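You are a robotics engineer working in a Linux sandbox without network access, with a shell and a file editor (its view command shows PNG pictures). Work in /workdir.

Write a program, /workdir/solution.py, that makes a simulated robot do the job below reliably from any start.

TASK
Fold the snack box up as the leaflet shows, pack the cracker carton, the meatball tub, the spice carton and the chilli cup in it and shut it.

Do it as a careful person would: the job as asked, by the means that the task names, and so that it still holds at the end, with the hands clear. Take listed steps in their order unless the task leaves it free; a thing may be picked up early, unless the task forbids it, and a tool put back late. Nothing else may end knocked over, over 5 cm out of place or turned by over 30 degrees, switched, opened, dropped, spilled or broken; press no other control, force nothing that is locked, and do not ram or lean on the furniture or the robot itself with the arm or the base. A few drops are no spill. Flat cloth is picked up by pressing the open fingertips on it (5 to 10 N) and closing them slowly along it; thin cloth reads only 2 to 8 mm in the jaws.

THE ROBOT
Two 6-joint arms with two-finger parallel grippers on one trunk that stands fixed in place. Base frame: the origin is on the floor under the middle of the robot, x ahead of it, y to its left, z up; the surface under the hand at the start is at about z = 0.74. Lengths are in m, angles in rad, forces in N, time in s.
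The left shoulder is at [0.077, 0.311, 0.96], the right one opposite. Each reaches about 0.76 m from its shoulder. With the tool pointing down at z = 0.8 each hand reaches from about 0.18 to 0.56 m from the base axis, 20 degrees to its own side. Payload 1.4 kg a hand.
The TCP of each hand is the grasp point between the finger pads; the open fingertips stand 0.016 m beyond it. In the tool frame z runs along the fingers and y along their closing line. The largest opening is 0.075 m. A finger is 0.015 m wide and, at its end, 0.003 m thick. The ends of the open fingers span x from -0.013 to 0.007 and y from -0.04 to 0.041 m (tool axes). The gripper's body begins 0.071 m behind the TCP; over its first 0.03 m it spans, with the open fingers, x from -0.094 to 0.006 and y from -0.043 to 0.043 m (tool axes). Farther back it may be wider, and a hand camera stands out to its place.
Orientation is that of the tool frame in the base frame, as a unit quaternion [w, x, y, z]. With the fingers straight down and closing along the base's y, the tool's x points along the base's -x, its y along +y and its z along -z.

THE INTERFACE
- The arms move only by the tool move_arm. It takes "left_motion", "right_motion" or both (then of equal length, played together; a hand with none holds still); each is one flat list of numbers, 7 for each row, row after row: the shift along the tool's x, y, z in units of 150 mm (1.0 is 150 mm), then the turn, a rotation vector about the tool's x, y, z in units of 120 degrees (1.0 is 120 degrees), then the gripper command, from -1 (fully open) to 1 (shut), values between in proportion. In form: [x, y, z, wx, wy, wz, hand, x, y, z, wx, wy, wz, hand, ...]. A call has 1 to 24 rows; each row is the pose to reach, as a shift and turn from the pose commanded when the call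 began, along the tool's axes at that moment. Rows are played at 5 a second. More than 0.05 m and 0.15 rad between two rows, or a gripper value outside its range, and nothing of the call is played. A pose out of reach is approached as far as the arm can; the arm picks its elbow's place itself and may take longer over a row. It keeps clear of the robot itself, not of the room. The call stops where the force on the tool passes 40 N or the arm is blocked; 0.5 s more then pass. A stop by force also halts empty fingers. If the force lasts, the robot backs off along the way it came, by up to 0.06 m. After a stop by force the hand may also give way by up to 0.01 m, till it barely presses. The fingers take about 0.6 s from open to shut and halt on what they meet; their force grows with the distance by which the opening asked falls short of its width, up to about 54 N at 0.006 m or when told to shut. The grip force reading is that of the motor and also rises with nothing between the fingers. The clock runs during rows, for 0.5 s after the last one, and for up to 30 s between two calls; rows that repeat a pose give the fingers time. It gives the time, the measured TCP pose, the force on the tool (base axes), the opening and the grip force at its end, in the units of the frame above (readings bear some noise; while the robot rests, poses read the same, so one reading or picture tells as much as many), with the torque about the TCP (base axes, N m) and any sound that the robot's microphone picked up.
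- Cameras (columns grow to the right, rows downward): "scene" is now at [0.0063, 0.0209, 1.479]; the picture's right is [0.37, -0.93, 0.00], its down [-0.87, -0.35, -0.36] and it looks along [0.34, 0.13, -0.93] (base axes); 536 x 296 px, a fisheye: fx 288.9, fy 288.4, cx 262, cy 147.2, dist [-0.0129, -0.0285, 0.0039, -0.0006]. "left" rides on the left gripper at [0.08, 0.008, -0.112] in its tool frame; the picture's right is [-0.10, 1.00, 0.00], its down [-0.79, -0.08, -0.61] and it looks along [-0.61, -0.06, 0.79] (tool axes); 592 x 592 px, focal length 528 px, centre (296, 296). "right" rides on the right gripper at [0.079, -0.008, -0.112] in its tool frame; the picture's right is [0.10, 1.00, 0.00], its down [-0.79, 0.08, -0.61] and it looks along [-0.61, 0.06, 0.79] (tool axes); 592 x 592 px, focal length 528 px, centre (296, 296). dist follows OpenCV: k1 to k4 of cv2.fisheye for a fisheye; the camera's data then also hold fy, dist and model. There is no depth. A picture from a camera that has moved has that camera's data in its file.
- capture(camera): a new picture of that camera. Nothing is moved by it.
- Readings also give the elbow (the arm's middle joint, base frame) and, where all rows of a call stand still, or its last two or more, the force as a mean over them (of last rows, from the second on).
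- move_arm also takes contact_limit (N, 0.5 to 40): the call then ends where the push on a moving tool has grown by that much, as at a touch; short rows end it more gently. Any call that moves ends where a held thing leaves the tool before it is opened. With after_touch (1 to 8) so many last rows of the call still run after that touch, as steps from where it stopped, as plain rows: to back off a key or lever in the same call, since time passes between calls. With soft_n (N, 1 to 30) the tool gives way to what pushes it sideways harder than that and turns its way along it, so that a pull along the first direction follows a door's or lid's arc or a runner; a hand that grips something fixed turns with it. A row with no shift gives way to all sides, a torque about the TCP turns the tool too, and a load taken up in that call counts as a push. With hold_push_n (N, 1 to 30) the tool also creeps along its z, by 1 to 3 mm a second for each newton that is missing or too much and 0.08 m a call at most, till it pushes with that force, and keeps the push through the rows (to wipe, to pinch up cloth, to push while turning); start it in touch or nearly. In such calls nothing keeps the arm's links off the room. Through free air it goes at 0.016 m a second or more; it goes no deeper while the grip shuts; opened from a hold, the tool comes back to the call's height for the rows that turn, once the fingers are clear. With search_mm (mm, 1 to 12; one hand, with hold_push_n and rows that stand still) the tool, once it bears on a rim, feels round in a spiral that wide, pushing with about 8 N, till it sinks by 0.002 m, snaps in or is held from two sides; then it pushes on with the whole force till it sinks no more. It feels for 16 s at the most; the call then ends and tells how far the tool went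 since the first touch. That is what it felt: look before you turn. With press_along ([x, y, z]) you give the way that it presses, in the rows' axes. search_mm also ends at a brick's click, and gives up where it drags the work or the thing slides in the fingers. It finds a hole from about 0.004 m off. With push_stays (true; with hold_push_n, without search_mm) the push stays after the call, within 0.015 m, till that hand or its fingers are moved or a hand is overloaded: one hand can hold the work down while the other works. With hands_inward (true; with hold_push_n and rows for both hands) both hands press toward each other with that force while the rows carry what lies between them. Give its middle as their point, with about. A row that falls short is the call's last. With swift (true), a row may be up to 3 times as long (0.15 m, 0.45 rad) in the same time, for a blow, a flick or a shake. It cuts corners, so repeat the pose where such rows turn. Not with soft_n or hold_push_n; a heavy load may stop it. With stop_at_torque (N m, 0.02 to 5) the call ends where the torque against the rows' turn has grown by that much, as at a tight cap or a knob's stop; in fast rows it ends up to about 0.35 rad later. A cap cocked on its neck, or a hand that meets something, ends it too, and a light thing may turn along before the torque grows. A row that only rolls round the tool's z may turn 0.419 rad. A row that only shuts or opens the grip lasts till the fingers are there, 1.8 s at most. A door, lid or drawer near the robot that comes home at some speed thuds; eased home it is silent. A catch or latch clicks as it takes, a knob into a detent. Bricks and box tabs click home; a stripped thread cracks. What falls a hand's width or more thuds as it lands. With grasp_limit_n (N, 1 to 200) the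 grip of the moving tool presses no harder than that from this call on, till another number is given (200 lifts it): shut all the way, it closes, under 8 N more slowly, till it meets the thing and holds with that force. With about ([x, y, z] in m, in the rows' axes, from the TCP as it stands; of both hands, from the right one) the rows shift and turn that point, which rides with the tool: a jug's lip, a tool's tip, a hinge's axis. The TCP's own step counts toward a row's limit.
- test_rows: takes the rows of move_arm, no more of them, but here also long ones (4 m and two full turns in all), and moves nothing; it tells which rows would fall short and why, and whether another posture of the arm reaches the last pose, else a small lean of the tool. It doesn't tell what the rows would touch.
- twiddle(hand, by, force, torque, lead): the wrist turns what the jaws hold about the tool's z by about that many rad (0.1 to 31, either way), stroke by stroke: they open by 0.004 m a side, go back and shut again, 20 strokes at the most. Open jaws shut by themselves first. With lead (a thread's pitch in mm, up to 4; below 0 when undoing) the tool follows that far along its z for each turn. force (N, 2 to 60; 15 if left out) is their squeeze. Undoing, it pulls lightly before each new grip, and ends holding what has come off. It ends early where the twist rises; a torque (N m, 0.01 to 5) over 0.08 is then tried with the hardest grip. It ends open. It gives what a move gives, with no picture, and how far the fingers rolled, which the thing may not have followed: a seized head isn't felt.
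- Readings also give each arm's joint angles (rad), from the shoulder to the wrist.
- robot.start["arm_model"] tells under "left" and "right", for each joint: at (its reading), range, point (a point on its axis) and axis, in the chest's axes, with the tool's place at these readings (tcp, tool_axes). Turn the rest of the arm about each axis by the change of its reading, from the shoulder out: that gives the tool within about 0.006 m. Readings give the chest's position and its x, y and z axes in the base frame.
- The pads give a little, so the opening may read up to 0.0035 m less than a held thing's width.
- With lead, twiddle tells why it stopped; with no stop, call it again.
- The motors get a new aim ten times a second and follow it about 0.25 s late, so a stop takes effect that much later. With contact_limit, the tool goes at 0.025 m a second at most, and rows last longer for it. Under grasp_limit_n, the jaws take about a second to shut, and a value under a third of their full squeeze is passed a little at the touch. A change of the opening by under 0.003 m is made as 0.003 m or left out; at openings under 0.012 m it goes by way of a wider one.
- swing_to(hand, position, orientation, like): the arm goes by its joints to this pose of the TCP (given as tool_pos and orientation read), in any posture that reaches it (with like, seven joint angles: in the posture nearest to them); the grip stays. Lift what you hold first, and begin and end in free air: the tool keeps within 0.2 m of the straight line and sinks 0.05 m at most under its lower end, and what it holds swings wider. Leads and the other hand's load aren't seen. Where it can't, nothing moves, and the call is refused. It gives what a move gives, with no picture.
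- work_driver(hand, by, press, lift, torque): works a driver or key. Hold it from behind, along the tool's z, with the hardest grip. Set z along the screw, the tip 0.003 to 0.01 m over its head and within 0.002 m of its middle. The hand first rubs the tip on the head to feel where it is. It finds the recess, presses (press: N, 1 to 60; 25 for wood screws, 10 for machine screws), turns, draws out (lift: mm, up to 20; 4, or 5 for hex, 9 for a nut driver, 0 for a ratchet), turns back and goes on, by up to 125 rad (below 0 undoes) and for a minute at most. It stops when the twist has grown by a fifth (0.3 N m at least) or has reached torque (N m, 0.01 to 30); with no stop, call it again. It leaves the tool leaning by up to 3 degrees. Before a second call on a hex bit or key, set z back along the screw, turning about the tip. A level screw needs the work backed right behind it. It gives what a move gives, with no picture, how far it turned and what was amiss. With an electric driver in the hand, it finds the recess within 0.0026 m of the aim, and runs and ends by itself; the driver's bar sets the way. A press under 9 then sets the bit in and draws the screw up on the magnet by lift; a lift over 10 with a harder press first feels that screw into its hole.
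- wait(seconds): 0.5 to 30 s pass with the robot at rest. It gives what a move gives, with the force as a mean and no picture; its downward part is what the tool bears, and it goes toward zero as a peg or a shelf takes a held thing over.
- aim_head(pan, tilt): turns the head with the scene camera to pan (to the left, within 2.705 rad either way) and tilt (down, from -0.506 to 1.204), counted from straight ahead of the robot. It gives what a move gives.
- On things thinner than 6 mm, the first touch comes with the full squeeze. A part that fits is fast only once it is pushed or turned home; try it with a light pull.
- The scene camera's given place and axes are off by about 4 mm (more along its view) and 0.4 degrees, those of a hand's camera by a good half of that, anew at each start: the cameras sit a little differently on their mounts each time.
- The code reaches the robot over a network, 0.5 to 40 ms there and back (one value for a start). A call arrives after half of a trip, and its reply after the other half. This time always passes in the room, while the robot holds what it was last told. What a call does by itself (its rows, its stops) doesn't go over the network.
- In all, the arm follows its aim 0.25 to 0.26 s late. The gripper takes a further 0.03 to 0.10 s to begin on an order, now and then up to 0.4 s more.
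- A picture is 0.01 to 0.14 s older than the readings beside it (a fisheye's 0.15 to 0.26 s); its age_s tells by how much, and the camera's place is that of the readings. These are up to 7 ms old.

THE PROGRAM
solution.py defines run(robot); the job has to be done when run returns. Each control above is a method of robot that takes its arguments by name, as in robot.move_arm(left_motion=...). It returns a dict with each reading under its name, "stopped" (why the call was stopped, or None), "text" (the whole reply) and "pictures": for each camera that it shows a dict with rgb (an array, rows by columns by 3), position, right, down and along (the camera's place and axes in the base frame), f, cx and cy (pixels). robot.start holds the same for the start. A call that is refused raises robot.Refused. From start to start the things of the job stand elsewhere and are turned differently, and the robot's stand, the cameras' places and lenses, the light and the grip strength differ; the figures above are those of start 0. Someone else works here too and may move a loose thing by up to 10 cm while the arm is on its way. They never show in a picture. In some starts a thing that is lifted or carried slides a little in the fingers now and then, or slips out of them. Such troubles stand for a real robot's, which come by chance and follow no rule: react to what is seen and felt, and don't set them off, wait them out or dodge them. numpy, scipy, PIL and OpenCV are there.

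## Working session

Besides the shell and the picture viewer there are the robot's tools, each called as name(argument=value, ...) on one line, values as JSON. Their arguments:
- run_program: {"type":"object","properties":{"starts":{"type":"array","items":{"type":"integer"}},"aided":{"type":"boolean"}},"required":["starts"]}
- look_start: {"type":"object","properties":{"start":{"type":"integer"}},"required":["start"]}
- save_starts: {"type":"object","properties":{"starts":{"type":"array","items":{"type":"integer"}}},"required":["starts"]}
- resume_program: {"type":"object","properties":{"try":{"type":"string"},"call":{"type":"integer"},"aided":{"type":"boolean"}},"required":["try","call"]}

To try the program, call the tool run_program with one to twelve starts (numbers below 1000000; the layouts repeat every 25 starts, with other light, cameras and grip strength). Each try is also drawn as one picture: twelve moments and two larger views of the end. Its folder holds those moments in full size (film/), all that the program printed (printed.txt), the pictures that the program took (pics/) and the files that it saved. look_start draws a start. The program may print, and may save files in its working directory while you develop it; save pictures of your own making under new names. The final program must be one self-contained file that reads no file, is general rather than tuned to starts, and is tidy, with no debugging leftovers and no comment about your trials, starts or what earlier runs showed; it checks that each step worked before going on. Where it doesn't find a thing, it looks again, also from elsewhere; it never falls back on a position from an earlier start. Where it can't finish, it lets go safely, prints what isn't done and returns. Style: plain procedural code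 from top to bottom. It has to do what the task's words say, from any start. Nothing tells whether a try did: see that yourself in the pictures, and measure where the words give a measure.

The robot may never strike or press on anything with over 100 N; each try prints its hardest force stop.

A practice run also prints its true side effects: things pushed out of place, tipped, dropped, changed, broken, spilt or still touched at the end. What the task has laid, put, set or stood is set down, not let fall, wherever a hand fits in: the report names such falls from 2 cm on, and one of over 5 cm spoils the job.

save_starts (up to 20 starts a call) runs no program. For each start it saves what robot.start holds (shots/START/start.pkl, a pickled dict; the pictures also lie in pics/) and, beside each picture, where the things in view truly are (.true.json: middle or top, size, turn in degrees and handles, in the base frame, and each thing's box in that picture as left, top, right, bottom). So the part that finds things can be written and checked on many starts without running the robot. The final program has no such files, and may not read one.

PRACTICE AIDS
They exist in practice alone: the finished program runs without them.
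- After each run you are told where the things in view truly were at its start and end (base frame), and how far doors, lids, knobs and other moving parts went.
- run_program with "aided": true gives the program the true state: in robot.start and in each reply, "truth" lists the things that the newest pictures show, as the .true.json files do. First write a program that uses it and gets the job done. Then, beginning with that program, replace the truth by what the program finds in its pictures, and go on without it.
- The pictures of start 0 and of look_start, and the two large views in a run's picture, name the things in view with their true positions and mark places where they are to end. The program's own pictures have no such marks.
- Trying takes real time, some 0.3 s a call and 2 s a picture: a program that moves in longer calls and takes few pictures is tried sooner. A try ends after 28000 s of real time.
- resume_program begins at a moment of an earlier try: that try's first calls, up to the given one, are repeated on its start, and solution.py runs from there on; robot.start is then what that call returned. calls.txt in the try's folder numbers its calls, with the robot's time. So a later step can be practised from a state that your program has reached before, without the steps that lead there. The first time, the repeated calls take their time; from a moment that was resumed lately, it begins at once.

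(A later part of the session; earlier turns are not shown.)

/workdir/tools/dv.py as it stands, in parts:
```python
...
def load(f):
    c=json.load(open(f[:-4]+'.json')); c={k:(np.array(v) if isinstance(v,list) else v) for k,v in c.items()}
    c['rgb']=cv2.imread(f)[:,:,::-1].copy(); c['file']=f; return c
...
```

```bash
cd /workdir && python3 tools/lv.py 102 8 937 1010 BW,L,LF,Wf,Wn,Sf,Sn,Ebf,Ebn | cut -c1-220 | tail -32; python3 tools/ls2.py 102 8,5,23 860 | cut -c1-220
```

```text
959 149>lower_lid |l -12 106 8 (-21 30 -42) F 0.4 -1.5 -1.4 w0.0 g40 |r -12 -92 28 (-2 -7 -11) F -0.6 0.8 1.1 w35.1 g0 | BW=76 L=45 LF=57 Wf=91 Wn=90 Sf=89 Sn=89 Ebf=90 Ebn=91 b 379 -133 0
960 149>lower_lid |l -12 106 8 (-21 30 -42) F 0.3 -1.2 -1.0 w0.0 g41 |r -10 -92 32 (-0 -7 -8) F -0.5 1.6 -0.1 w50.2 g0 | BW=87 L=45 LF=57 Wf=91 Wn=90 Sf=89 Sn=89 Ebf=90 Ebn=91 b 380 -133 0
961 149>lower_lid |l -12 108 6 (-20 31 -43) F 0.2 -1.6 -0.8 w0.0 g40 |r -9 -97 33 (1 -12 -6) F 0.1 3.5 -1.6 w59.9 g0 | BW=90 L=45 LF=57 Wf=91 Wn=90 Sf=89 Sn=89 Ebf=90 Ebn=91 b 381 -130 1
962 149>lower_lid |l -11 110 5 (-20 34 -45) F 0.2 -2.6 -1.0 w0.0 g40 |r -7 -101 35 (3 -16 -5) F 0.3 4.6 -2.9 w62.4 g0 | BW=91 L=45 LF=57 Wf=91 Wn=90 Sf=89 Sn=89 Ebf=91 Ebn=91 b 382 -128 2
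963 149>lower_lid |r -5 -96 35 (7 -11 0) F 0.1 4.8 -1.4 w62.4 g0 | BW=90 L=46 LF=57 Wf=91 Wn=90 Sf=89 Sn=89 Ebf=91 Ebn=91 b 383 -126 2
964 149>lower_lid |l -13 111 98 (-1 1 -2) F 0.1 0.0 0.4 w0.0 g40 | BW=80 L=56 LF=57 Wf=91 Wn=90 Sf=89 Sn=89 Ebf=91 Ebn=91 b 383 -125 2
965 149>work:327 |l -14 92 94 (-2 -0 -0) F 0.2 0.4 0.3 w0.0 g40 |r -18 -81 36 (-6 4 1) F -0.3 0.3 -0.3 w62.9 g0 | BW=78 L=58 LF=57 Wf=91 Wn=90 Sf=89 Sn=89 Ebf=91 Ebn=91 b 378 -121 0
966 149>work:327 |l -11 93 94 (1 1 -0) F -0.0 0.5 0.3 w0.0 g40 |r -16 -82 36 (-4 3 1) F 0.0 -0.2 -0.3 w62.9 g0 | BW=78 L=58 LF=57 Wf=91 Wn=90 Sf=89 Sn=89 Ebf=91 Ebn=91 b 378 -121 0
967 149>work:327 |l -14 92 94 (-2 0 -0) F 0.1 0.7 0.2 w0.0 g40 |r -14 -83 36 (-2 2 1) F 0.7 0.1 -1.5 w62.9 g1 | BW=78 L=58 LF=57 Wf=91 Wn=90 Sf=89 Sn=89 Ebf=91 Ebn=91 b 378 -121 0
968 149>work:327 |l -13 87 83 (-1 3 -3) F 0.0 0.3 0.3 w0.0 g41 |r -12 -84 35 (-0 1 0) F 0.6 -0.1 -1.0 w62.9 g0 | BW=78 L=58 LF=57 Wf=91 Wn=90 Sf=89 Sn=89 Ebf=91 Ebn=90 b 378 -121 0
969 149>work:327 |l -14 86 84 (-2 2 -2) F 0.2 -0.0 -0.1 w0.0 g40 |r -11 -85 35 (1 -0 0) F 0.6 0.0 -1.0 w62.9 g0 | BW=78 L=58 LF=57 Wf=91 Wn=90 Sf=89 Sn=89 Ebf=90 Ebn=90 b 378 -121 0
970 149>work:327 |l -11 84 86 (1 0 -0) F -0.1 0.4 0.1 w0.0 g40 |r -11 -84 35 (1 1 0) F 0.4 -0.3 -0.5 w62.9 g0 | BW=78 L=58 LF=57 Wf=91 Wn=90 Sf=89 Sn=89 Ebf=90 Ebn=90 b 378 -121 0
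971 149>work:327 |l -14 77 79 (-2 3 -2) F -0.0 -0.2 0.0 w0.0 g40 |r -12 -85 36 (0 0 1) F 0.3 -0.4 -0.6 w62.9 g0 | BW=78 L=58 LF=57 Wf=91 Wn=90 Sf=89 Sn=89 Ebf=90 Ebn=90 b 378 -121 0
972 149>work:327 |l -12 75 79 (-0 1 -2) F -0.0 0.1 0.2 w0.0 g40 |r -11 -85 35 (1 0 0) F 0.1 -0.6 -0.0 w62.9 g0 | BW=78 L=58 LF=57 Wf=91 Wn=90 Sf=89 Sn=89 Ebf=90 Ebn=90 b 378 -121 0
973 149>work:327 |l -15 67 75 (-3 3 -3) F 0.1 -0.1 0.2 w0.0 g40 |r -12 -85 36 (0 0 1) F 0.4 -0.2 -0.7 w62.9 g0 | BW=77 L=58 LF=57 Wf=91 Wn=90 Sf=89 Sn=89 Ebf=90 Ebn=89 b 378 -120 0
974 149>work:327 |l -13 65 76 (-1 1 -2) F 0.2 -0.1 0.1 w0.0 g40 |r -11 -84 36 (1 1 1) F 0.5 -0.1 -1.1 w62.9 g0 | BW=77 L=58 LF=57 Wf=91 Wn=90 Sf=89 Sn=89 Ebf=90 Ebn=89 b 378 -120 0
975 149>work:327 |l -13 56 74 (-1 2 -2) F 0.2 -0.5 -0.0 w0.0 g40 |r -11 -85 35 (1 0 0) F 0.1 -0.4 -0.8 w62.9 g1 | BW=77 L=58 LF=57 Wf=91 Wn=90 Sf=89 Sn=89 Ebf=90 Ebn=89 b 378 -120 0
976 149>work:327 |l -13 55 74 (-1 1 -2) F 0.2 0.1 0.5 w0.0 g40 |r -11 -84 35 (1 1 0) F -0.2 -0.7 -0.3 w62.9 g1 | BW=78 L=58 LF=57 Wf=91 Wn=90 Sf=89 Sn=89 Ebf=90 Ebn=89 b 378 -120 0
977 149>work:327 |l -11 52 69 (1 -1 2) F 0.1 0.3 -0.1 w0.0 g40 |r -12 -86 35 (0 -1 -0) F -0.1 -0.2 -0.5 w62.9 g0 | BW=77 L=58 LF=63 Wf=91 Wn=90 Sf=89 Sn=89 Ebf=89 Ebn=89 b 378 -120 0
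978 149>work:327 |l -11 54 57 (1 0 -1) F 0.1 0.1 0.1 w0.0 g40 |r -12 -84 35 (-0 1 -0) F -0.2 -0.3 -0.1 w62.9 g0 | BW=77 L=58 LF=58 Wf=91 Wn=90 Sf=89 Sn=89 Ebf=89 Ebn=89 b 378 -120 0
979 149>shut_lid: |l -12 60 54 (0 2 -4) F 0.2 -0.3 0.1 w0.0 g40 |r -12 -29 73 (0 -1 5) F 0.8 2.0 -4.6 w67.8 g0 | BW=80 L=59 LF=48 Wf=91 Wn=90 Sf=89 Sn=89 Ebf=89 Ebn=89 b 378 -119 0
980 149>shut_lid: |l -12 61 53 (-0 3 -5) F 0.0 -0.4 0.4 w0.0 g40 |r -12 -27 71 (-0 -2 9) F 2.5 4.8 -11.0 w68.0 g1 | BW=81 L=60 LF=38 Wf=91 Wn=90 Sf=89 Sn=89 Ebf=89 Ebn=89 b 378 -119 0
981 149>shut_lid: |l -12 65 50 (0 7 -8) F -0.2 -1.1 0.0 w0.0 g40 |r -12 -25 69 (-0 -1 11) F 3.3 6.2 -16.2 w68.0 g1 | BW=82 L=61 LF=34 Wf=91 Wn=90 Sf=89 Sn=89 Ebf=89 Ebn=89 b 379 -119 0
982 149>shut_lid: |l -12 67 49 (0 9 -9) F -0.1 -2.2 -0.4 w0.0 g41 |r -12 -25 68 (-0 -2 13) F 4.2 7.7 -20.3 w68.3 g1 | BW=82 L=62 LF=32 Wf=91 Wn=90 Sf=89 Sn=89 Ebf=89 Ebn=89 b 379 -119 0
983 149>shut_lid: |l -12 79 48 (0 7 -12) F -0.3 -0.2 1.3 w0.0 g40 |r -12 -18 62 (0 5 9) F 1.5 1.7 -13.6 w68.3 g2 | BW=86 L=71 LF=-27 Wf=91 Wn=90 Sf=89 Sn=89 Ebf=89 Ebn=89 b 379 -119 0
984 149>shut_lid: |l -13 83 50 (-1 7 -10) F -0.1 -0.7 0.9 w0.0 g40 |r -12 -18 61 (0 5 8) F 1.2 1.3 -13.0 w68.3 g3 | BW=85 L=75 LF=-37 Wf=91 Wn=90 Sf=89 Sn=89 Ebf=89 Ebn=89 b 379 -119 0
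985 149>shut_lid: |l 4 108 86 (-6 8 -14) F 0.4 -0.1 1.4 w0.0 g40 | BW=86 L=82 LF=-43 Wf=91 Wn=90 Sf=89 Sn=89 Ebf=89 Ebn=89 b 379 -119 0
986 149>shut_lid: |l 3 101 80 (3 43 -25) F -1.0 -6.1 1.2 w0.0 g40 | BW=87 L=85 LF=-74 Wf=91 Wn=89 Sf=89 Sn=89 Ebf=89 Ebn=89 b 380 -120 -1
987 149>shut_lid: |l 2 95 48 (2 37 -4) F 0.4 -10.8 -15.8 w0.0 g40 | BW=87 L=93 LF=-84 Wf=91 Wn=88 Sf=89 Sn=89 Ebf=89 Ebn=89 b 380 -129 -1
988 149>shut_lid: |r -15 -61 112 (-3 1 -1) F -0.1 -0.8 1.1 w67.8 g0 | BW=87 L=93 LF=-79 Wf=91 Wn=88 Sf=89 Sn=89 Ebf=89 Ebn=89 b 381 -151 0
989 149>let_go:63 |l 2 72 52 (1 -4 3) F 0.1 -0.3 -0.7 w0.0 g40 | BW=66 L=58 LF=-30 Wf=88 Wn=88 Sf=89 Sn=89 Ebf=89 Ebn=89 b 381 -155 0
990 149>let_go:67 |l -3 87 95 (1 -2 0) F -0.1 0.2 0.1 w0.0 g40 | BW=65 L=59 LF=-30 Wf=88 Wn=88 Sf=89 Sn=89 Ebf=89 Ebn=89 b 381 -155 0
== start5
870 shut_lid T: box is not where it was ;  ; 884 shut_lid T: box is not where it was ;  ; 900 shut_lid T: box is not where it was ;  ; 914 shut_lid T: box is not where it was ;  ; 931 shut_lid T: box is not where it was 
== start8
907 shut_lid T: box is not where it was ;  ; 921 shut_lid T: box is not where it was ;  ; 937 shut_lid ? ; LOOK FAILED the pictures do not show how the box stands ; Ebn90 LF-28 Wn84 OFF[103.8, -168.4, -32.9] ERR{Sn: 30, 
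== start23
877 sight mea 0.66 z9 t0 err [-1.1 0.2 -0. ] ; 928 shut_lid ; >> 950 shut_box:149>shut_lid:35>lower_lid:21 (left hand): the force on the tool passed its limit at 40 N ; T: right or left arm stopped: (left hand): the forc
```

```bash
cd /workdir && python3 tools/lv.py 102 8 940 956 BW,L,FW,WT l | cut -c1-220; echo; python3 tools/lv.py 102 23 936 951 BW,L,FW,WT l | cut -c1-220; echo;  python3 tools/lv.py 102 0 608 618 BW,L,FW,WT l | cut -c1-220
```

```text
940 149>swing:109 |l -102 666 241 (-1 0 1) F 0.1 -0.2 -0.0 w75.1 g0 | BW=26 L=40 FW=90 WT=81.0 b 379 -157 3
942 149>set_jaws: |l -101 666 237 (0 -0 -3) F -0.7 -0.1 1.9 w57.2 g0 | BW=26 L=40 FW=90 WT=81.0 b 379 -157 3
943 149>swing:109 |l 12 76 96 (2 -1 -2) F 0.1 0.2 -0.2 w0.8 g0 | BW=26 L=40 FW=90 WT=81.0 b 379 -157 3
945 149>press:26 |l 12 77 66 (2 0 -2) F -0.3 0.7 0.3 w0.8 g0 | BW=26 L=40 FW=90 WT=81.0 b 379 -157 3
946 149>press:27 |l 9 76 50 (-1 -1 -0) F 0.1 0.5 -11.6 w0.0 g0 | BW=26 L=40 FW=90 WT=81.0 b 379 -158 2
947 149>press:28 |l -14 112 1 (-23 36 -49) F -0.5 -0.5 -3.5 w0.0 g40 | BW=26 L=40 FW=90 WT=81.2 b 379 -158 2
948 149>lower_lid |l -14 112 1 (-23 36 -49) F -0.5 -0.6 -3.5 w0.0 g40 | BW=26 L=40 FW=90 WT=81.2 b 379 -158 2
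949 149>shove:349 |l -14 107 6 (-22 31 -43) F 0.2 -0.6 -0.3 w0.0 g40 | BW=31 L=40 FW=90 WT=81.2 b 380 -142 1
950 149>shove:349 |l -10 106 8 (-19 30 -41) F 0.0 -1.0 -1.4 w0.0 g41 | BW=35 L=40 FW=90 WT=81.2 b 380 -142 1
951 149>shove:349 |l -11 105 8 (-20 29 -41) F 0.1 -0.5 -0.9 w0.0 g40 | BW=36 L=40 FW=90 WT=81.2 b 380 -138 0
952 149>shove:349 |l -11 105 8 (-20 29 -41) F 0.1 -0.5 -0.9 w0.0 g40 | BW=38 L=40 FW=90 WT=81.2 b 380 -134 0
953 149>shove:349 |l -11 105 8 (-20 29 -41) F 0.2 -0.5 -0.9 w0.0 g40 | BW=44 L=40 FW=90 WT=81.2 b 380 -134 0
954 149>shove:349 |l -11 105 8 (-20 28 -41) F 0.1 -0.4 -0.9 w0.0 g40 | BW=48 L=40 FW=90 WT=81.2 b 380 -134 0
955 149>shove:349 |l -11 105 8 (-20 28 -41) F 0.1 -0.5 -1.0 w0.0 g40 | BW=49 L=40 FW=90 WT=81.2 b 380 -134 0
956 149>shove:349 |l -12 105 8 (-20 28 -41) F 0.1 -0.5 -0.8 w0.0 g40 | BW=57 L=41 FW=90 WT=81.2 b 380 -134 0

936 149>press:27 |l 8 79 48 (-2 2 -2) F 0.0 -0.4 -11.7 w0.0 g0 | BW=31 L=54 FW=90 WT=81.4 b 373 -176 3
937 149>press:28 |l 9 81 48 (1 2 -0) F -0.1 -0.9 -13.0 w0.0 g0 | BW=31 L=54 FW=90 WT=81.4 b 373 -176 3
938 149>lower_lid |l 9 81 48 (1 2 -0) F -0.0 -0.8 -12.9 w0.0 g0 | BW=31 L=54 FW=90 WT=81.4 b 373 -176 3
939 149>shove:349 |l 8 80 49 (1 1 0) F 0.1 -1.1 -12.6 w0.0 g0 | BW=46 L=53 FW=90 WT=81.4 b 373 -176 3
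940 149>shove:349 |l 7 80 48 (-0 1 -0) F 0.1 -1.0 -12.5 w0.0 g0 | BW=49 L=53 FW=90 WT=81.4 b 373 -176 3
941 149>shove:349 |l 7 80 48 (-1 1 -0) F 0.1 -1.1 -12.6 w0.0 g0 | BW=49 L=53 FW=90 WT=81.4 b 373 -176 3
942 149>shove:349 |l 7 80 48 (-1 0 -0) F 0.0 -0.9 -12.8 w0.0 g0 | BW=50 L=53 FW=90 WT=81.4 b 373 -176 3
943 149>shove:349 |l 7 79 48 (-1 -0 -0) F 0.2 -1.2 -12.8 w0.0 g0 | BW=63 L=53 FW=90 WT=81.4 b 373 -176 3
944 149>shove:349 |l 7 80 49 (-0 1 0) F -0.0 -1.0 -12.8 w0.0 g0 | BW=65 L=53 FW=90 WT=81.4 b 373 -176 3
945 149>shove:349 |l 7 79 48 (-0 0 -0) F 0.0 -0.8 -12.5 w0.0 g0 | BW=68 L=53 FW=90 WT=81.4 b 373 -176 3
946 149>shove:349 |l 7 80 48 (-0 0 -0) F 0.2 -1.3 -12.7 w0.0 g0 | BW=75 L=53 FW=90 WT=81.4 b 373 -176 3
947 149>shove:349 |l 7 80 48 (-1 1 0) F -0.1 -0.6 -12.6 w0.0 g0 | BW=81 L=53 FW=90 WT=81.4 b 373 -176 3
948 149>shove:349 |l 7 80 48 (-0 0 -0) F 0.2 -1.3 -12.6 w0.0 g0 | BW=84 L=55 FW=90 WT=81.4 b 373 -176 3
949 149>shove:349 |l 7 83 46 (-0 4 -3) F -0.1 -1.6 -12.5 w0.7 g4 | BW=90 L=55 FW=90 WT=81.5 b 373 -176 3
950 149>lower_lid |l -10 112 3 w0.0 g0 | BW=62 L=60 FW=90 WT=81.5 b 374 -155 2

609 245>press:26 |l 1 76 70 (1 -1 2) F 0.2 -1.0 -1.0 w0.0 g42 | BW=29 L=-0 FW=90 WT=81.9 b 376 -209 -1
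610 245>press:27 |l 0 78 51 (0 1 1) F 0.1 -1.1 -12.3 w0.0 g42 | BW=29 L=-0 FW=90 WT=81.9 b 376 -209 -1
611 245>press:28 |l 2 80 52 (2 2 1) F 0.1 -1.0 -12.5 w0.0 g42 | BW=29 L=-0 FW=90 WT=81.9 b 376 -209 -1
612 245>take:107 |l 2 80 52 (2 2 1) F 0.1 -0.9 -12.6 w0.0 g41 | BW=29 L=-0 FW=90 WT=81.9 b 376 -209 -1
613 245>take:109 |l 2 80 52 (2 2 1) F 0.1 -0.9 -12.5 w0.0 g42 | BW=29 L=-0 FW=90 WT=81.9 b 376 -209 -1
614 246>raise_lid |l -25 120 2 (-25 42 -49) F 0.2 0.1 -3.7 w0.0 g41 | BW=75 L=9 FW=90 WT=81.9 b 378 -208 -1
615 247>raise_lid |l -25 120 2 (-25 42 -49) F 0.2 0.2 -3.7 w0.0 g42 | BW=75 L=20 FW=90 WT=81.9 b 367 -180 0
616 250>raise_lid |l -25 120 2 (-25 42 -49) F 0.2 -0.1 -3.9 w0.0 g42 | BW=75 L=17 FW=90 WT=81.9 b 370 -178 2
617 251>raise_lid |l -25 120 2 (-25 42 -49) F 0.2 -0.1 -3.9 w0.0 g41 | BW=75 L=13 FW=90 WT=81.9 b 367 -177 0
618 252>let_go:63 |l -25 119 4 (-0 -1 2) F 1.0 -1.1 -2.4 w0.0 g41 | BW=75 L=13 FW=90 WT=81.9 b 367 -177 0
```

```bash
cd /workdir && cat tools/ed.py tools/fo.py tools/pv.py; python3 tools/ls2.py 102 5,15,18 0 420 | cut -c1-1500
```

```text
def sub(p,*pairs):
    p='/workdir/'+(p if '/' in p else 'src/'+p); s=open(p).read()
    for a,b in pairs:
        assert s.count(a)==1,(p,a,s.count(a)); s=s.replace(a,b)
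    open(p,'w').write(s)
def between(p,a,b,new):
    p='/workdir/'+(p if '/' in p else 'src/'+p); s=open(p).read(); i=s.index(a); j=s.index(b,i) if b else len(s)
    open(p,'w').write(s[:i]+new+s[j:])
"offline replay of recorded fits"
import sys,os; os.environ['DRY']='1'; sys.path[:0]=['/workdir/exp2','/workdir/tools']
import dev
from dev import *
from dv import grid,save
dev.clear_of_arms=lambda v,size:None
def load_fit(f):
    s,vs,doubtful,T=pickle.load(open(f,'rb')); S.clear(); S.update(s); S.setdefault('seated',False); views=[]
    for v in vs:
        p=dict(v['picture'],rgb=cv2.imdecode(v['picture']['rgb'],1)); w=view_of(v['camera'],p); h,wd=p['rgb'].shape[:2]
        w['clear']=np.unpackbits(v['clear'])[:h*wd].reshape(h,wd); views.append(w)
    return views,doubtful,T
def draw(view,reach=3,size=500):
    im=np.clip(view['rgb']*(0.6+0.4*view['clear'][...,None]),0,255); im=(255*(im/255)**0.7).astype(np.uint8)
    n,f,p,nn,dk=card_edges(view); sp,ok=find_edges(view,p,nn,dk,reach if view['camera']!='scene' else 1.5)
    o=np.zeros(2); w=592
    if view['camera']=='scene':
        w=200; o=np.clip(project(view,from_box([0,-60,0]))-w/2,0,[536-w,296-w]).astype(int); im=im[o[1]:o[1]+w,o[0]:o[0]+w]
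    k=size/w; im=cv2.resize(im,(size,size),interpolation=cv2.INTER_CUBIC if k>1 else cv2.INTER_AREA)
    for q,g,l in zip(p,ok,dk): cv2.circle(im,tuple(np.int32(16*((q-o+.5)*k-.5))),16,((0,255,255) if l else (0,255,0)) if g else (255,0,0),-1,cv2.LINE_AA,4)
    return im
def to_truth(T):
    S['angles'].update(true_angles(T)); S['box']=true_box(T)+S['gauge']
if __name__=='__main__':
    for f in sorted(sum([glob.glob('/workdir/runs/'+a+'.pkl') for a in sys.argv[1:]],[])):
        views,doubtful,T=load_fit(f); doubtful=['front wall','wall top','inner wall'] if 'inner wall' in doubtful else doubtful; t=time.time(); A=true_angles(T); pri={AB[n]:'%.0f/%.0f'%(S['angles'][n],A[n]) for n in doubtful}; ok=dev._fit(views,doubtful)
        err={AB[n]:round(S['angles'][n]-A[n]) for n in A if abs(S['angles'][n]-A[n])>3}
        print(f[14:-4],len(views),pri,ok,S['box']-true_box(T)-S['gauge'],err or '','%.1fs'%(time.time()-t))
"helpers: load state and views of a run"
import sys,json,pickle,glob; sys.path[:0]=['/workdir/exp2','/workdir/tools']
from dev import *
def state_of(run,n):
    M=pickle.load(open(f'/workdir/runs/{run}/marks.pkl','rb')); k=max(k for k in M if k<=n); s,r,T,_=M[k]; S.update(s); S['reply']=r; D['truth']=T; return k
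def pic(run,name):
    f=f'/workdir/runs/{run}/pics/{name}'; c=json.load(open(f+'.json')); c['rgb']=cv2.imread(f+'.png')[:,:,::-1].copy(); return view_of(name.split('_')[1],c)
def save(im): cv2.imwrite('/workdir/tmp/a.png',np.ascontiguousarray(np.clip(im,0,255).astype(np.uint8)[:,:,::-1]))
== start5
6 survey edge 297 board low 87 leaflet [ 680.8 -394. ] [739.2 22. ] box [ 530.7 -183. -29.1] box 527 -183 y-29 z0 t0 ; 37 slide [ 473. -235. 0.] ; >> 58 bring_to:51>slide:92>work:327 (left hand): the arm was blocked ; Trying again:  ;  ; 71 slide @495 -235 y-10 ; 117 slide @486 -237 y-6 ; 206 lift_side near Sn18 ; 241 r_side near Sn78 ; 267 carry @375 -238 y0 ; 282 lift_side far Sf21 ; 312 r_side far Sf80 ; 337 t_fear far Eff76 ; 361 t_fear near Efn76 ; 385 r_fwall Sn74 FW44 ; 411 carry @371 -202 y0
== start15
6 survey edge 201 board low -71 leaflet [ 605.8 -520. ] [ 664.2 -104. ] box [ 413.8 -313.6 -23. ] box 413 -307 y-23 z0 t0 ; 36 slide [ 399. -308. 0.] ; >> 54 bring_to:51>slide:92>work:327 (left hand): the arm was blocked ; Trying again:  ;  ; 68 slide [ 399. -308. 0.] ; >> 87 bring_to:51>slide:92>work:327 (left hand): the arm was blocked ; Trying again:  ;  ; 101 slide @406 -308 y-6 ; 143 slide @405 -306 y-3 ; 230 lift_side near ; >> 248 lift_side:26 (right hand): the force on the tool passed its limit at 40 N ; Trying again:  ;  ; 262 lift_side near Sn21 ; 297 r_side near Sn80 ; 323 carry @380 -302 y0 ; 338 lift_side far Sf21 ; 369 r_side far Sf80 ; 395 t_fear far Eff76 ; 420 t_fear near Efn75
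== start18
6 survey edge 288 board low -10 leaflet [ 645.8 -562. ] [ 704.2 -146. ] box [ 486.1 -231.1 -12.8] box 496 -228 y-13 z0 t0 ; 36 slide @488 -245 y-5 ; 77 slide @487 -245 y-5 ; 114 slide @486 -245 y-5 ; 201 lift_side near Sn15 ; 236 r_side near ; >> 249 r_side:67 (right hand): the held thing left the tool ; Sn31 ; 266 slide @475 -246 y1 ; 291 r_side near Sn78 ; 317 carry @386 -247 y0 ; 332 lift_side far Sf21 ; 364 r_side far Sf80 ; 390 t_fear far Eff76 ; 414 t_fear near Efn75
```

```bash
cd /workdir && python3 tools/lv.py 102 15 40 56 | cut -c1-200; echo;  python3 tools/lv.py 102 18 80 102 | cut -c1-200; python3 - <<'E'
import pickle,numpy as np
np.set_printoptions(precision=2,suppress=True)
L=pickle.load(open('/workdir/runs/102_start15/log.pkl','rb'))
for e in L:
    if 49<=e['n']<=54: print(e['n'],e.get('left_joint angles'),e.get('stopped'))
E
python3 tools/ls2.py 102 18 0 200 >/dev/null; grep -n "slide" runs/102_start18/log.txt runs/102_start0/log.txt runs/102_start8/log.txt runs/102_start23/log.txt | cut -c1-200
```

```text
41 86>press:26 |r -1 -201 18 (-1 -1 -0) F -0.0 0.2 0.7 w0.0 g39 |  b 413 -307 -23
42 86>press:27 |r -1 -200 0 (-1 0 0) F 0.0 -0.0 -8.8 w0.0 g40 |  b 413 -307 -23
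43 86>press:28 |r -1 -201 1 (-0 -1 0) F -0.1 0.1 -8.5 w0.0 g39 |  b 413 -307 -23
44 87>set_jaws: |l -467 686 238 (2 1 -2) F -0.3 -0.2 1.0 w0.0 g39 |  b 413 -307 -23
45 87>swing:109 |l 13 220 73 w0.0 g39 |  b 413 -307 -23
46 87>swing:109 |l -2 143 46 (-2 -2 -2) F -0.4 0.7 0.8 w0.0 g38 |  b 413 -307 -23
48 87>press:26 |l -1 145 18 (-1 -0 0) F -1.2 1.0 1.6 w0.0 g39 |  b 413 -307 -23
49 87>press:27 |l -3 145 1 (-3 0 1) F -0.2 0.4 -6.3 w0.0 g39 |  b 413 -307 -23
50 87>press:28 |l -4 144 1 (-0 -1 1) F -0.7 0.8 -6.0 w0.0 g39 |  b 413 -307 -23
51 92>work:327 |l 73 127 -0 (-0 1 -1) F -0.8 2.2 -5.7 w0.0 g38 |r -70 -188 0 (-1 -1 -0) F 0.1 0.2 -9.5 w0.0 g39 |  b 413 -307 -23
52 92>work:327 |l 71 129 1 (4 0 -0) F -1.7 3.6 -5.6 w0.0 g39 |r -69 -187 0 (-5 3 -0) F 0.6 -0.2 -10.1 w0.0 g39 |  b 413 -307 -23
53 92>work:327 |l 66 134 1 (5 3 -0) F -2.2 3.6 -6.0 w0.0 g38 |r -69 -188 -0 (-10 4 -0) F 1.3 -0.8 -10.0 w0.0 g39 |  b 413 -306 -23
54 92>work:327 |l 69 130 5 w0.0 g39 |r -72 -188 2 w0.0 g39 |  b 413 -307 -23

81 86>press:26 |r 0 -199 21 (0 1 3) F 0.0 -0.3 -0.8 w0.0 g34 |  b 488 -245 -5
82 86>press:27 |r -1 -200 2 (-1 -0 2) F 0.1 -0.2 -9.1 w0.0 g35 |  b 488 -245 -5
83 86>press:28 |r -1 -198 2 (0 2 0) F -0.1 -0.2 -9.0 w0.0 g34 |  b 488 -245 -5
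84 87>swing:109 |l 25 206 74 w0.0 g35 |  b 488 -245 -5
85 87>swing:109 |l 0 140 48 (0 -5 -0) F -0.5 1.4 1.0 w0.0 g36 |  b 488 -245 -5
87 87>press:26 |l 1 144 19 (1 -1 1) F -0.3 -0.1 0.0 w0.0 g35 |  b 488 -245 -5
88 87>press:27 |l 1 143 2 (1 -2 2) F -0.5 0.5 -6.3 w0.0 g36 |  b 488 -245 -5
89 87>press:28 |l -0 143 2 (-2 -0 -0) F -0.3 0.7 -6.0 w0.0 g36 |  b 488 -245 -5
90 92>work:327 |l 34 144 1 (-1 1 -1) F -0.3 0.9 -6.7 w0.0 g35 |r -4 -199 2 (-0 -0 -0) F -0.1 -0.1 -8.9 w0.0 g34 |  b 488 -245 -5
91 92>work:327 |l 31 142 2 (3 -1 0) F -0.6 1.0 -7.0 w0.0 g36 |r -4 -198 2 (-1 1 -0) F -0.1 -0.2 -9.1 w0.0 g34 |  b 488 -245 -5
92 92>work:327 |l 30 142 3 (9 -1 1) F -1.4 1.1 -7.0 w0.0 g35 |r -4 -199 2 (-1 1 0) F -0.0 -0.3 -9.0 w0.0 g34 |  b 488 -245 -5
93 92>work:327 |l 26 143 3 (5 0 1) F -2.2 1.7 -6.2 w0.0 g36 |r -4 -199 2 (-1 1 -0) F 0.1 -0.5 -9.0 w0.0 g34 |  b 488 -245 -5
94 92>work:327 |l 21 146 2 (7 2 0) F -3.7 2.4 -5.3 w0.0 g35 |r -4 -199 2 (-2 1 0) F 0.3 -0.7 -9.4 w0.0 g34 |  b 488 -245 -5
95 92>work:327 |l 12 148 1 (-3 5 -1) F -2.9 1.4 -7.3 w0.0 g35 |r -4 -199 2 (-2 1 0) F 0.5 -1.0 -9.4 w0.0 g34 |  b 488 -245 -5
96 92>work:327 |l 12 148 2 (4 5 0) F -3.5 1.1 -6.7 w0.0 g36 |r -4 -199 2 (-2 1 0) F 0.7 -1.1 -9.4 w0.0 g34 |  b 488 -245 -5
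97 92>work:327 |l 7 149 2 (-1 5 -0) F -3.0 -0.1 -8.2 w0.0 g35 |r -4 -199 2 (-2 1 0) F 0.9 -1.3 -9.2 w0.0 g34 |  b 488 -245 -5
98 92>work:327 |l 7 148 3 (6 5 1) F -3.4 -0.9 -7.5 w0.0 g35 |r -4 -199 2 (-3 1 -0) F 1.2 -1.5 -9.5 w0.0 g34 |  b 488 -245 -5
99 92>work:327 |l 6 147 2 (5 4 0) F -3.8 -1.4 -7.3 w0.0 g36 |r -4 -199 2 (-3 1 0) F 1.6 -1.7 -9.5 w0.0 g34 |  b 488 -245 -5
100 92>work:327 |l -4 145 2 (-5 2 0) F -3.0 -2.2 -7.9 w0.0 g35 |r -4 -200 2 (-2 0 0) F 1.7 -1.7 -9.0 w0.0 g35 |  b 487 -245 -5
101 92>work:327 |l -2 145 2 (-4 2 0) F -2.3 -3.1 -8.2 w0.0 g35 |r -4 -200 2 (-2 0 0) F 1.9 -1.9 -9.2 w0.0 g34 |  b 487 -245 -5
102 94>let_go:63 |l 1 147 6 (3 1 4) F -0.7 0.6 0.5 w0.0 g35 |  b 487 -245 -5
49 [0.782, 1.292, 0.0, 0.737, 0.688, 1.52, 1.442] None
50 [0.784, 1.271, 0.0, 0.782, 0.653, 1.522, 1.456] None
51 [0.782, 1.272, 0.0, 0.784, 0.651, 1.52, 1.45] None
52 [0.789, 1.222, 0.0, 0.888, 0.583, 1.545, 1.494] None
53 [0.796, 1.18, 0.0, 0.967, 0.553, 1.567, 1.536] None
54 [0.796, 1.18, 0.0, 0.963, 0.539, 1.56, 1.548] stopped in row 1 (left hand): the arm was blocked (hand on something outside); the commanded pose is now the measured one
runs/102_start18/log.txt:4:# 36 slide [ 464. -248.    0.] 77 t=154  box 488 -245 y-5 z1 t0 | off [ 1.7  0.6 -0.9]  19s
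runs/102_start18/log.txt:5:# 77 slide [ 464. -248.    0.] 114 t=213  box 487 -245 y-5 z1 t0 | off [ 0.8  0.9 -0.4]  17s
runs/102_start18/log.txt:6:# 114 slide [ 464. -248.    0.] 149 t=271  box 486 -245 y-5 z1 t0 | off [0.4 1.  0. ]  17s
runs/102_start18/log.txt:13:# 266 slide [ 464. -248.    0.] 291 t=547 Sn=31 Eff=1 Efn=1 box 475 -246 y1 z1 t0 | off [ 0.2 -0.2 -0.5]  14s
runs/102_start0/log.txt:4:# 35 slide [ 393. -279.    0.] 94 t=160  box 399 -263 y-7 z1 t0 | off [-0.4  1.5  0.2]  19s
runs/102_start0/log.txt:5:# 94 slide [ 393. -279.    0.] 128 t=216  box 403 -272 y-2 z1 t0 | off [-0.8  1.1 -0. ]  17s
runs/102_start8/log.txt:4:# 36 slide [ 470. -245.    0.] 72 t=146  box 467 -242 y2 z1 t0 | off [ 0.1 -0.2 -0.6]  16s
runs/102_start23/log.txt:4:# 37 slide [ 425. -300.    0.] 61 t=141  box 422 -301 y-2 z1 t0 | off [0.3 0.9 0.6]  15s
```

```bash
cd /workdir && python3 tools/lv.py 102 18 484 512 FW,WT,IW,Sf,Sn,Eff,Efn l | cut -c1-200; echo;  python3 tools/ls2.py 102 15 420 520; 
```

```text
484 169>take:107 |l -119 707 245 (1 3 5) F 0.5 0.6 -3.6 w0.0 g35 | FW=44 WT=1.4 IW=1.4 Sf=78 Sn=74 Eff=76 Efn=75 b 381 -203 0
485 169>take:109 |l -119 707 245 (1 3 5) F 0.5 0.6 -3.7 w0.0 g36 | FW=44 WT=1.4 IW=1.4 Sf=78 Sn=74 Eff=76 Efn=75 b 382 -203 0
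486 170>roll_fron |l -119 707 245 (1 3 5) F 0.5 0.6 -3.7 w0.0 g35 | FW=43 WT=1.4 IW=1.4 Sf=84 Sn=74 Eff=80 Efn=75 b 382 -203 0
487 171>swing:109 |l -1 179 35 (-1 2 -3) F 0.1 0.2 0.4 w0.0 g36 | FW=43 WT=1.4 IW=1.4 Sf=84 Sn=74 Eff=80 Efn=75 b 382 -203 0
489 172>roll_fron |l 2 151 62 (2 -0 -0) F -0.6 0.8 0.9 w0.0 g35 | FW=44 WT=1.4 IW=1.4 Sf=84 Sn=74 Eff=80 Efn=75 b 382 -203 0
490 173>shove:349 |l 2 143 71 (2 -5 5) F -0.3 0.3 1.0 w0.0 g35 | FW=50 WT=1.4 IW=1.4 Sf=84 Sn=74 Eff=80 Efn=75 b 382 -203 0
491 173>shove:349 |l 2 139 74 (2 1 -1) F -0.9 0.6 0.9 w0.0 g35 | FW=53 WT=1.4 IW=1.4 Sf=84 Sn=74 Eff=80 Efn=76 b 382 -203 0
492 173>shove:349 |l 1 125 83 (1 0 -0) F -0.0 -0.5 0.3 w0.0 g36 | FW=62 WT=1.6 IW=1.4 Sf=84 Sn=73 Eff=80 Efn=79 b 382 -203 1
493 173>shove:349 |l 2 112 88 (2 -0 -1) F 0.1 -0.4 0.2 w0.0 g35 | FW=70 WT=2.1 IW=1.6 Sf=84 Sn=73 Eff=80 Efn=82 b 382 -203 1
494 173>shove:349 |l 2 101 89 (2 3 -3) F -0.4 -0.2 0.8 w0.0 g36 | FW=76 WT=2.6 IW=1.9 Sf=84 Sn=73 Eff=80 Efn=85 b 382 -203 1
495 173>shove:349 |l 1 85 92 (1 2 -2) F -0.4 -1.0 0.6 w0.0 g35 | FW=86 WT=3.3 IW=2.5 Sf=84 Sn=73 Eff=80 Efn=88 b 382 -203 1
496 174>roll_fron |l 1 85 92 (1 1 -2) F -0.3 -0.9 0.5 w0.0 g35 | FW=86 WT=3.3 IW=2.5 Sf=89 Sn=73 Eff=80 Efn=88 b 382 -203 1
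497 176>shove:349 |l 1 72 91 (1 1 -1) F -0.2 -2.1 -0.4 w0.0 g35 | FW=90 WT=8.1 IW=6.8 Sf=89 Sn=73 Eff=80 Efn=92 b 381 -203 1
498 176>shove:349 |l 0 64 87 (0 5 -1) F 0.2 -3.3 -2.3 w13.7 g0 | FW=91 WT=17.6 IW=12.6 Sf=89 Sn=73 Eff=80 Efn=95 b 381 -204 1
499 176>shove:349 |l -1 53 79 (-1 4 -1) F 0.8 -3.7 -4.3 w35.6 g0 | FW=91 WT=38.3 IW=13.4 Sf=89 Sn=74 Eff=80 Efn=101 b 381 -204 1
500 176>shove:349 |l -1 44 68 (-1 2 -0) F 0.1 -1.6 -4.5 w51.5 g0 | FW=91 WT=58.8 IW=13.4 Sf=89 Sn=79 Eff=80 Efn=109 b 381 -204 1
501 176>shove:349 |l -2 42 57 (-2 3 0) F -0.1 -0.3 -5.7 w54.6 g0 | FW=90 WT=76.6 IW=12.7 Sf=89 Sn=87 Eff=80 Efn=109 b 381 -204 1
502 176>shove:349 |l -1 43 49 (-1 4 5) F 0.7 0.4 -4.9 w49.6 g0 | FW=90 WT=89.3 IW=12.4 Sf=89 Sn=92 Eff=80 Efn=104 b 381 -204 1
503 176>shove:349 |l -1 43 49 (-1 4 5) F 0.9 0.1 -6.4 w49.6 g0 | FW=90 WT=89.6 IW=12.3 Sf=89 Sn=92 Eff=80 Efn=104 b 381 -204 1
504 179>shove:349 |l -1 41 48 (-1 2 12) F 2.1 -2.0 -9.1 w43.4 g0 | FW=90 WT=90.0 IW=12.8 Sf=89 Sn=92 Eff=80 Efn=103 b 381 -204 1
505 179>shove:349 |l -2 41 46 (-2 2 10) F 2.0 -2.1 -11.4 w43.4 g0 | FW=90 WT=89.7 IW=14.0 Sf=89 Sn=92 Eff=80 Efn=103 b 381 -204 1
506 179>shove:349 |l -1 43 44 (-1 4 8) F 1.2 -1.3 -11.8 w43.4 g0 | FW=90 WT=89.0 IW=16.5 Sf=89 Sn=92 Eff=80 Efn=103 b 381 -204 1
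507 179>shove:349 |l -2 41 44 (-2 2 8) F 1.4 -1.4 -13.7 w43.4 g0 | FW=90 WT=88.4 IW=18.4 Sf=89 Sn=92 Eff=80 Efn=102 b 381 -204 1
508 179>shove:349 |l 2 41 44 (2 -3 16) F 1.6 -1.7 -8.2 w39.5 g0 | FW=90 WT=87.7 IW=20.9 Sf=89 Sn=92 Eff=80 Efn=101 b 381 -204 1
509 179>shove:349 |l 1 42 41 (1 -2 13) F 1.4 -1.3 -10.5 w39.5 g0 | FW=90 WT=87.3 IW=23.5 Sf=89 Sn=92 Eff=80 Efn=100 b 381 -204 1
510 179>shove:349 |l -0 42 35 (-0 -2 7) F 0.0 0.2 -10.3 w39.5 g0 | FW=90 WT=82.6 IW=38.5 Sf=89 Sn=92 Eff=80 Efn=98 b 381 -204 1
511 179>shove:349 |l -4 64 11 w40.0 g3 | FW=88 WT=92.1 IW=47.5 Sf=89 Sn=89 Eff=80 Efn=90 b 382 -202 1

== start15
420 t_fear near Efn75 ; 446 r_fwall Sn75 FW47 ; 474 carry @369 -198 y0 ; 489 roll_fwall
```

```bash
cd /workdir && python3 tools/lv.py 102 18 296 308 Sn,Efn,Ebn,FW,BW | cut -c1-200; python3 tools/lv.py 102 18 370 380 Sf,Eff,Ebf,FW,BW | cut -c1-200; python3 tools/lv.py 102 18 414 470 Sn,Efn,Sf,Eff,FW | cut -c1-200 | grep -v "swing" | tail -32
```

```text
296 59>swing:109 |l -0 93 50 (-0 -2 3) F 0.2 -0.4 -0.5 w0.0 g36 | Sn=31 Efn=1 Ebn=1 FW=0 BW=0 b 475 -246 1
298 59>press:26 |l -3 95 16 (-3 0 -1) F -0.3 1.2 1.0 w0.0 g36 | Sn=31 Efn=1 Ebn=1 FW=0 BW=0 b 475 -246 1
299 59>press:27 |l -1 95 0 (-1 0 1) F 0.3 -0.6 -9.6 w0.0 g36 | Sn=31 Efn=1 Ebn=1 FW=-0 BW=-0 b 476 -247 1
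300 59>press:28 |l -3 95 1 (-1 -0 1) F 0.3 -0.5 -9.5 w0.0 g35 | Sn=31 Efn=1 Ebn=1 FW=-0 BW=-0 b 476 -247 1
301 60>raise_sid |r -141 -38 18 (-1 2 -1) F -0.1 -0.4 1.3 w45.1 g0 | Sn=31 Efn=1 Ebn=1 FW=-0 BW=-0 b 476 -247 1
302 61>raise_sid |r -128 -39 8 (3 1 0) F 1.2 0.1 0.5 w45.1 g0 | Sn=32 Efn=1 Ebn=1 FW=-0 BW=-0 b 476 -247 1
303 64>raise_sid |l -2 94 1 (-1 -1 0) F -0.4 -0.5 -9.2 w0.0 g35 |r -89 -41 32 (8 -1 1) F 1.2 -0.1 1.4 w2.2 g36 | Sn=80 Efn=1 Ebn=1 FW=1 BW=-1 b 481 -247 2
304 67>raise_sid |r -72 -40 28 (2 -0 3) F -0.7 0.1 -3.3 w2.2 g36 | Sn=119 Efn=1 Ebn=1 FW=-0 BW=-0 b 480 -247 2
305 70>raise_sid |l -3 94 1 (-2 -1 1) F -1.8 0.9 -7.9 w0.0 g35 |r -68 -42 17 (-2 -2 -0) F 5.7 0.3 -21.2 w30.5 g0 | Sn=141 Efn=-9 Ebn=-9 FW=-0 BW=0 b 480 -247 2
306 71>raise_sid |l -1 95 1 (1 0 0) F 0.6 -1.2 -10.3 w0.0 g36 |r -96 -40 32 (-1 -0 1) F 0.1 0.2 0.1 w33.3 g0 | Sn=78 Efn=-1 Ebn=-1 FW=0 BW=-0 b 480 -247 2
307 73>raise_sid |r -97 -39 72 (-1 1 0) F 0.1 -0.2 0.8 w33.3 g0 | Sn=78 Efn=-1 Ebn=-1 FW=0 BW=-0 b 480 -247 2
308 74>let_go:63 |l 3 92 6 (4 -3 5) F 0.2 -0.4 -1.2 w0.0 g36 | Sn=78 Efn=-1 Ebn=-1 FW=0 BW=-0 b 481 -248 2
371 59>press:26 |l 0 98 16 (0 3 -1) F 0.0 -0.5 -0.3 w0.0 g35 | Sf=21 Eff=1 Ebf=1 FW=0 BW=-0 b 380 -249 -2
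372 59>press:27 |l -2 95 1 (-2 0 2) F 0.5 -1.2 -10.8 w0.0 g35 | Sf=21 Eff=1 Ebf=1 FW=-0 BW=-0 b 380 -249 -2
373 59>press:28 |l -2 96 2 (-1 0 1) F 0.0 0.0 -10.0 w0.0 g35 | Sf=21 Eff=1 Ebf=1 FW=-0 BW=-0 b 380 -249 -2
374 60>raise_sid |r 144 -38 16 (-0 2 2) F -0.1 -0.1 -0.0 w44.0 g0 | Sf=21 Eff=1 Ebf=1 FW=-0 BW=-0 b 380 -249 -2
375 61>raise_sid |r 135 -39 2 (-1 1 -0) F -1.5 0.1 0.5 w44.2 g1 | Sf=21 Eff=1 Ebf=1 FW=-0 BW=-0 b 380 -249 -2
376 64>raise_sid |l -3 96 1 (-1 0 -0) F 1.3 -0.6 -10.8 w0.0 g35 |r 91 -40 34 (-7 -0 -0) F -1.7 0.2 0.4 w2.2 g51 | Sf=80 Eff=1 Ebf=1 FW=1 BW=-1 b 375 -251 -4
377 67>raise_sid |r 69 -41 26 (-2 -1 -2) F -0.7 0.2 -0.2 w2.2 g51 | Sf=129 Eff=0 Ebf=1 FW=-0 BW=-0 b 375 -251 -3
378 70>raise_sid |l -2 97 1 (-0 2 0) F 2.1 -0.1 -11.0 w0.0 g35 |r 65 -40 14 (3 0 -4) F -5.8 -0.3 -20.0 w30.5 g0 | Sf=142 Eff=-10 Ebf=-10 FW=-0 BW=0 b 374 -250 -4
379 71>raise_sid |l -4 95 1 (-3 -0 -0) F 0.4 -0.6 -10.1 w0.0 g35 |r 95 -40 33 (-1 0 -2) F 0.2 -0.2 -0.2 w33.6 g0 | Sf=81 Eff=-1 Ebf=-1 FW=0 BW=-0 b 374 -250 -4
380 73>raise_sid |r 94 -40 72 (-2 -0 -3) F -0.2 -0.1 1.4 w33.6 g0 | Sf=80 Eff=-1 Ebf=-1 FW=0 BW=-0 b 374 -250 -4
415 127>set_jaws: |r -86 -30 117 (-0 1 1) F 0.0 -0.2 -0.1 w34.7 g0 | Sn=78 Efn=-1 Sf=80 Eff=76 FW=0 b 379 -252 -3
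421 127>press:26 |l 69 171 14 (-1 1 -3) F -0.1 0.6 0.8 w0.0 g35 | Sn=78 Efn=-1 Sf=80 Eff=76 FW=0 b 379 -252 -3
422 127>press:27 |l 69 171 0 (-1 1 1) F 0.1 -0.0 -12.5 w0.0 g35 | Sn=78 Efn=-1 Sf=80 Eff=76 FW=-0 b 379 -253 -3
423 127>press:28 |l 68 172 1 (-1 0 1) F -0.3 1.3 -11.4 w0.0 g35 | Sn=78 Efn=-1 Sf=80 Eff=76 FW=-0 b 379 -253 -3
424 127>take:107 |r -101 124 30 (-2 1 -1) F 0.5 -0.3 -0.8 w34.7 g0 | Sn=78 Efn=-1 Sf=80 Eff=76 FW=-0 b 379 -253 -3
425 127>take:109 |r -99 123 30 (0 -0 -1) F -0.2 0.1 -0.0 w2.2 g51 | Sn=77 Efn=-2 Sf=80 Eff=76 FW=-0 b 379 -253 -3
426 127>crease:86 |r -55 59 37 w2.2 g50 | Sn=83 Efn=115 Sf=80 Eff=76 FW=0 b 378 -252 -3
427 127>crease:86 |r -54 86 39 (-1 1 -0) F 0.2 -0.3 0.2 w2.2 g52 | Sn=80 Efn=80 Sf=80 Eff=76 FW=-0 b 377 -252 -3
428 127>crease:88 |r -54 86 39 (-0 0 -0) F 0.1 0.0 -0.4 w25.2 g0 | Sn=78 Efn=75 Sf=80 Eff=76 FW=-0 b 377 -252 -3
429 127>crease:89 |r -60 86 78 (1 0 -0) F -0.2 0.1 0.5 w25.2 g0 | Sn=78 Efn=75 Sf=80 Eff=76 FW=-0 b 377 -252 -3
430 127>let_go:63 |l 68 169 6 (0 -2 5) F -0.2 0.7 -0.5 w0.0 g35 | Sn=78 Efn=75 Sf=80 Eff=76 FW=-0 b 377 -252 -3
431 127>let_go:67 |l 65 186 45 (-3 1 -2) F 0.3 0.0 0.1 w0.0 g35 | Sn=78 Efn=75 Sf=80 Eff=76 FW=-0 b 377 -252 -3
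440 134>set_jaws: |r -90 16 108 (-1 1 -1) F -0.2 -0.4 0.7 w34.7 g0 | Sn=78 Efn=75 Sf=80 Eff=76 FW=-0 b 377 -252 -3
443 134>take:107 |r 94 -51 25 (-1 -1 0) F -0.0 -0.1 0.4 w29.7 g0 | Sn=78 Efn=75 Sf=80 Eff=76 FW=-0 b 377 -252 -3
444 134>take:109 |r 94 -50 26 (-2 -0 1) F 0.2 0.2 -0.5 w2.2 g52 | Sn=78 Efn=75 Sf=80 Eff=76 FW=0 b 376 -252 -3
445 136>raise_fro |r 95 -54 51 (-1 -1 -4) F 0.2 -0.1 1.1 w2.2 g51 | Sn=78 Efn=75 Sf=74 Eff=76 FW=0 b 376 -251 -3
448 139>raise_fro |l 0 206 18 (0 1 -2) F -0.0 0.4 0.7 w0.0 g35 | Sn=78 Efn=75 Sf=73 Eff=76 FW=-0 b 377 -252 -3
449 140>raise_fro |l 1 173 7 (1 7 -5) F -0.2 -1.0 0.1 w0.0 g35 | Sn=78 Efn=75 Sf=73 Eff=76 FW=-2 b 377 -255 -3
450 141>raise_fro |r 94 -54 24 (-0 -4 -1) F 0.2 1.1 -14.8 w2.2 g51 | Sn=78 Efn=75 Sf=84 Eff=76 FW=9 b 376 -255 -3
451 148>raise_fro |l 3 74 77 (3 3 3) F 0.4 -3.4 -1.5 w0.0 g36 |r 94 -54 24 (-0 -4 -1) F -0.2 1.3 -13.3 w2.2 g51 | Sn=74 Efn=92 Sf=85 Eff=90 FW=91 b 377 -255 -3
452 149>shove:349 |l 3 74 77 (3 3 3) F 0.5 -3.6 -1.7 w0.0 g35 |r 94 -54 24 (-0 -4 -1) F 0.0 1.7 -14.1 w2.2 g52 | Sn=74 Efn=92 Sf=84 Eff=94 FW=91 b 377 -255 -3
453 150>raise_fro |l -3 136 49 (-3 1 -4) F 0.1 0.6 0.7 w0.0 g36 | Sn=74 Efn=75 Sf=84 Eff=82 FW=49 b 377 -255 -3
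454 151>raise_fro |l -3 176 65 (-3 1 0) F 1.0 -1.4 -0.9 w0.0 g35 | Sn=74 Efn=75 Sf=84 Eff=81 FW=45 b 377 -255 -3
455 153>let_go:63 |r 93 -53 27 (-1 0 3) F 0.1 0.1 -0.3 w2.2 g52 | Sn=74 Efn=75 Sf=84 Eff=81 FW=45 b 377 -254 -3
456 153>let_go:66 |r 94 -53 25 (0 0 1) F -0.1 -0.0 0.3 w22.1 g0 | Sn=74 Efn=75 Sf=80 Eff=77 FW=45 b 377 -254 -3
457 153>let_go:67 |r 95 -61 70 (-1 2 -2) F 0.0 -0.7 0.9 w22.1 g0 | Sn=74 Efn=75 Sf=80 Eff=77 FW=45 b 377 -254 -3
466 120>set_jaws: |r -84 104 170 (0 -1 -3) F -0.3 -0.4 1.4 w35.0 g0 | Sn=74 Efn=75 Sf=80 Eff=77 FW=45 b 377 -254 -3
469 120>take:107 |r 98 12 32 (1 2 2) F -0.1 -0.1 -0.7 w30.0 g0 | Sn=74 Efn=75 Sf=80 Eff=77 FW=45 b 377 -254 -3
470 120>take:109 |r 96 10 28 (-1 -0 -2) F 0.1 0.1 1.0 w2.2 g34 | Sn=74 Efn=75 Sf=79 Eff=76 FW=44 b 376 -255 -3
```

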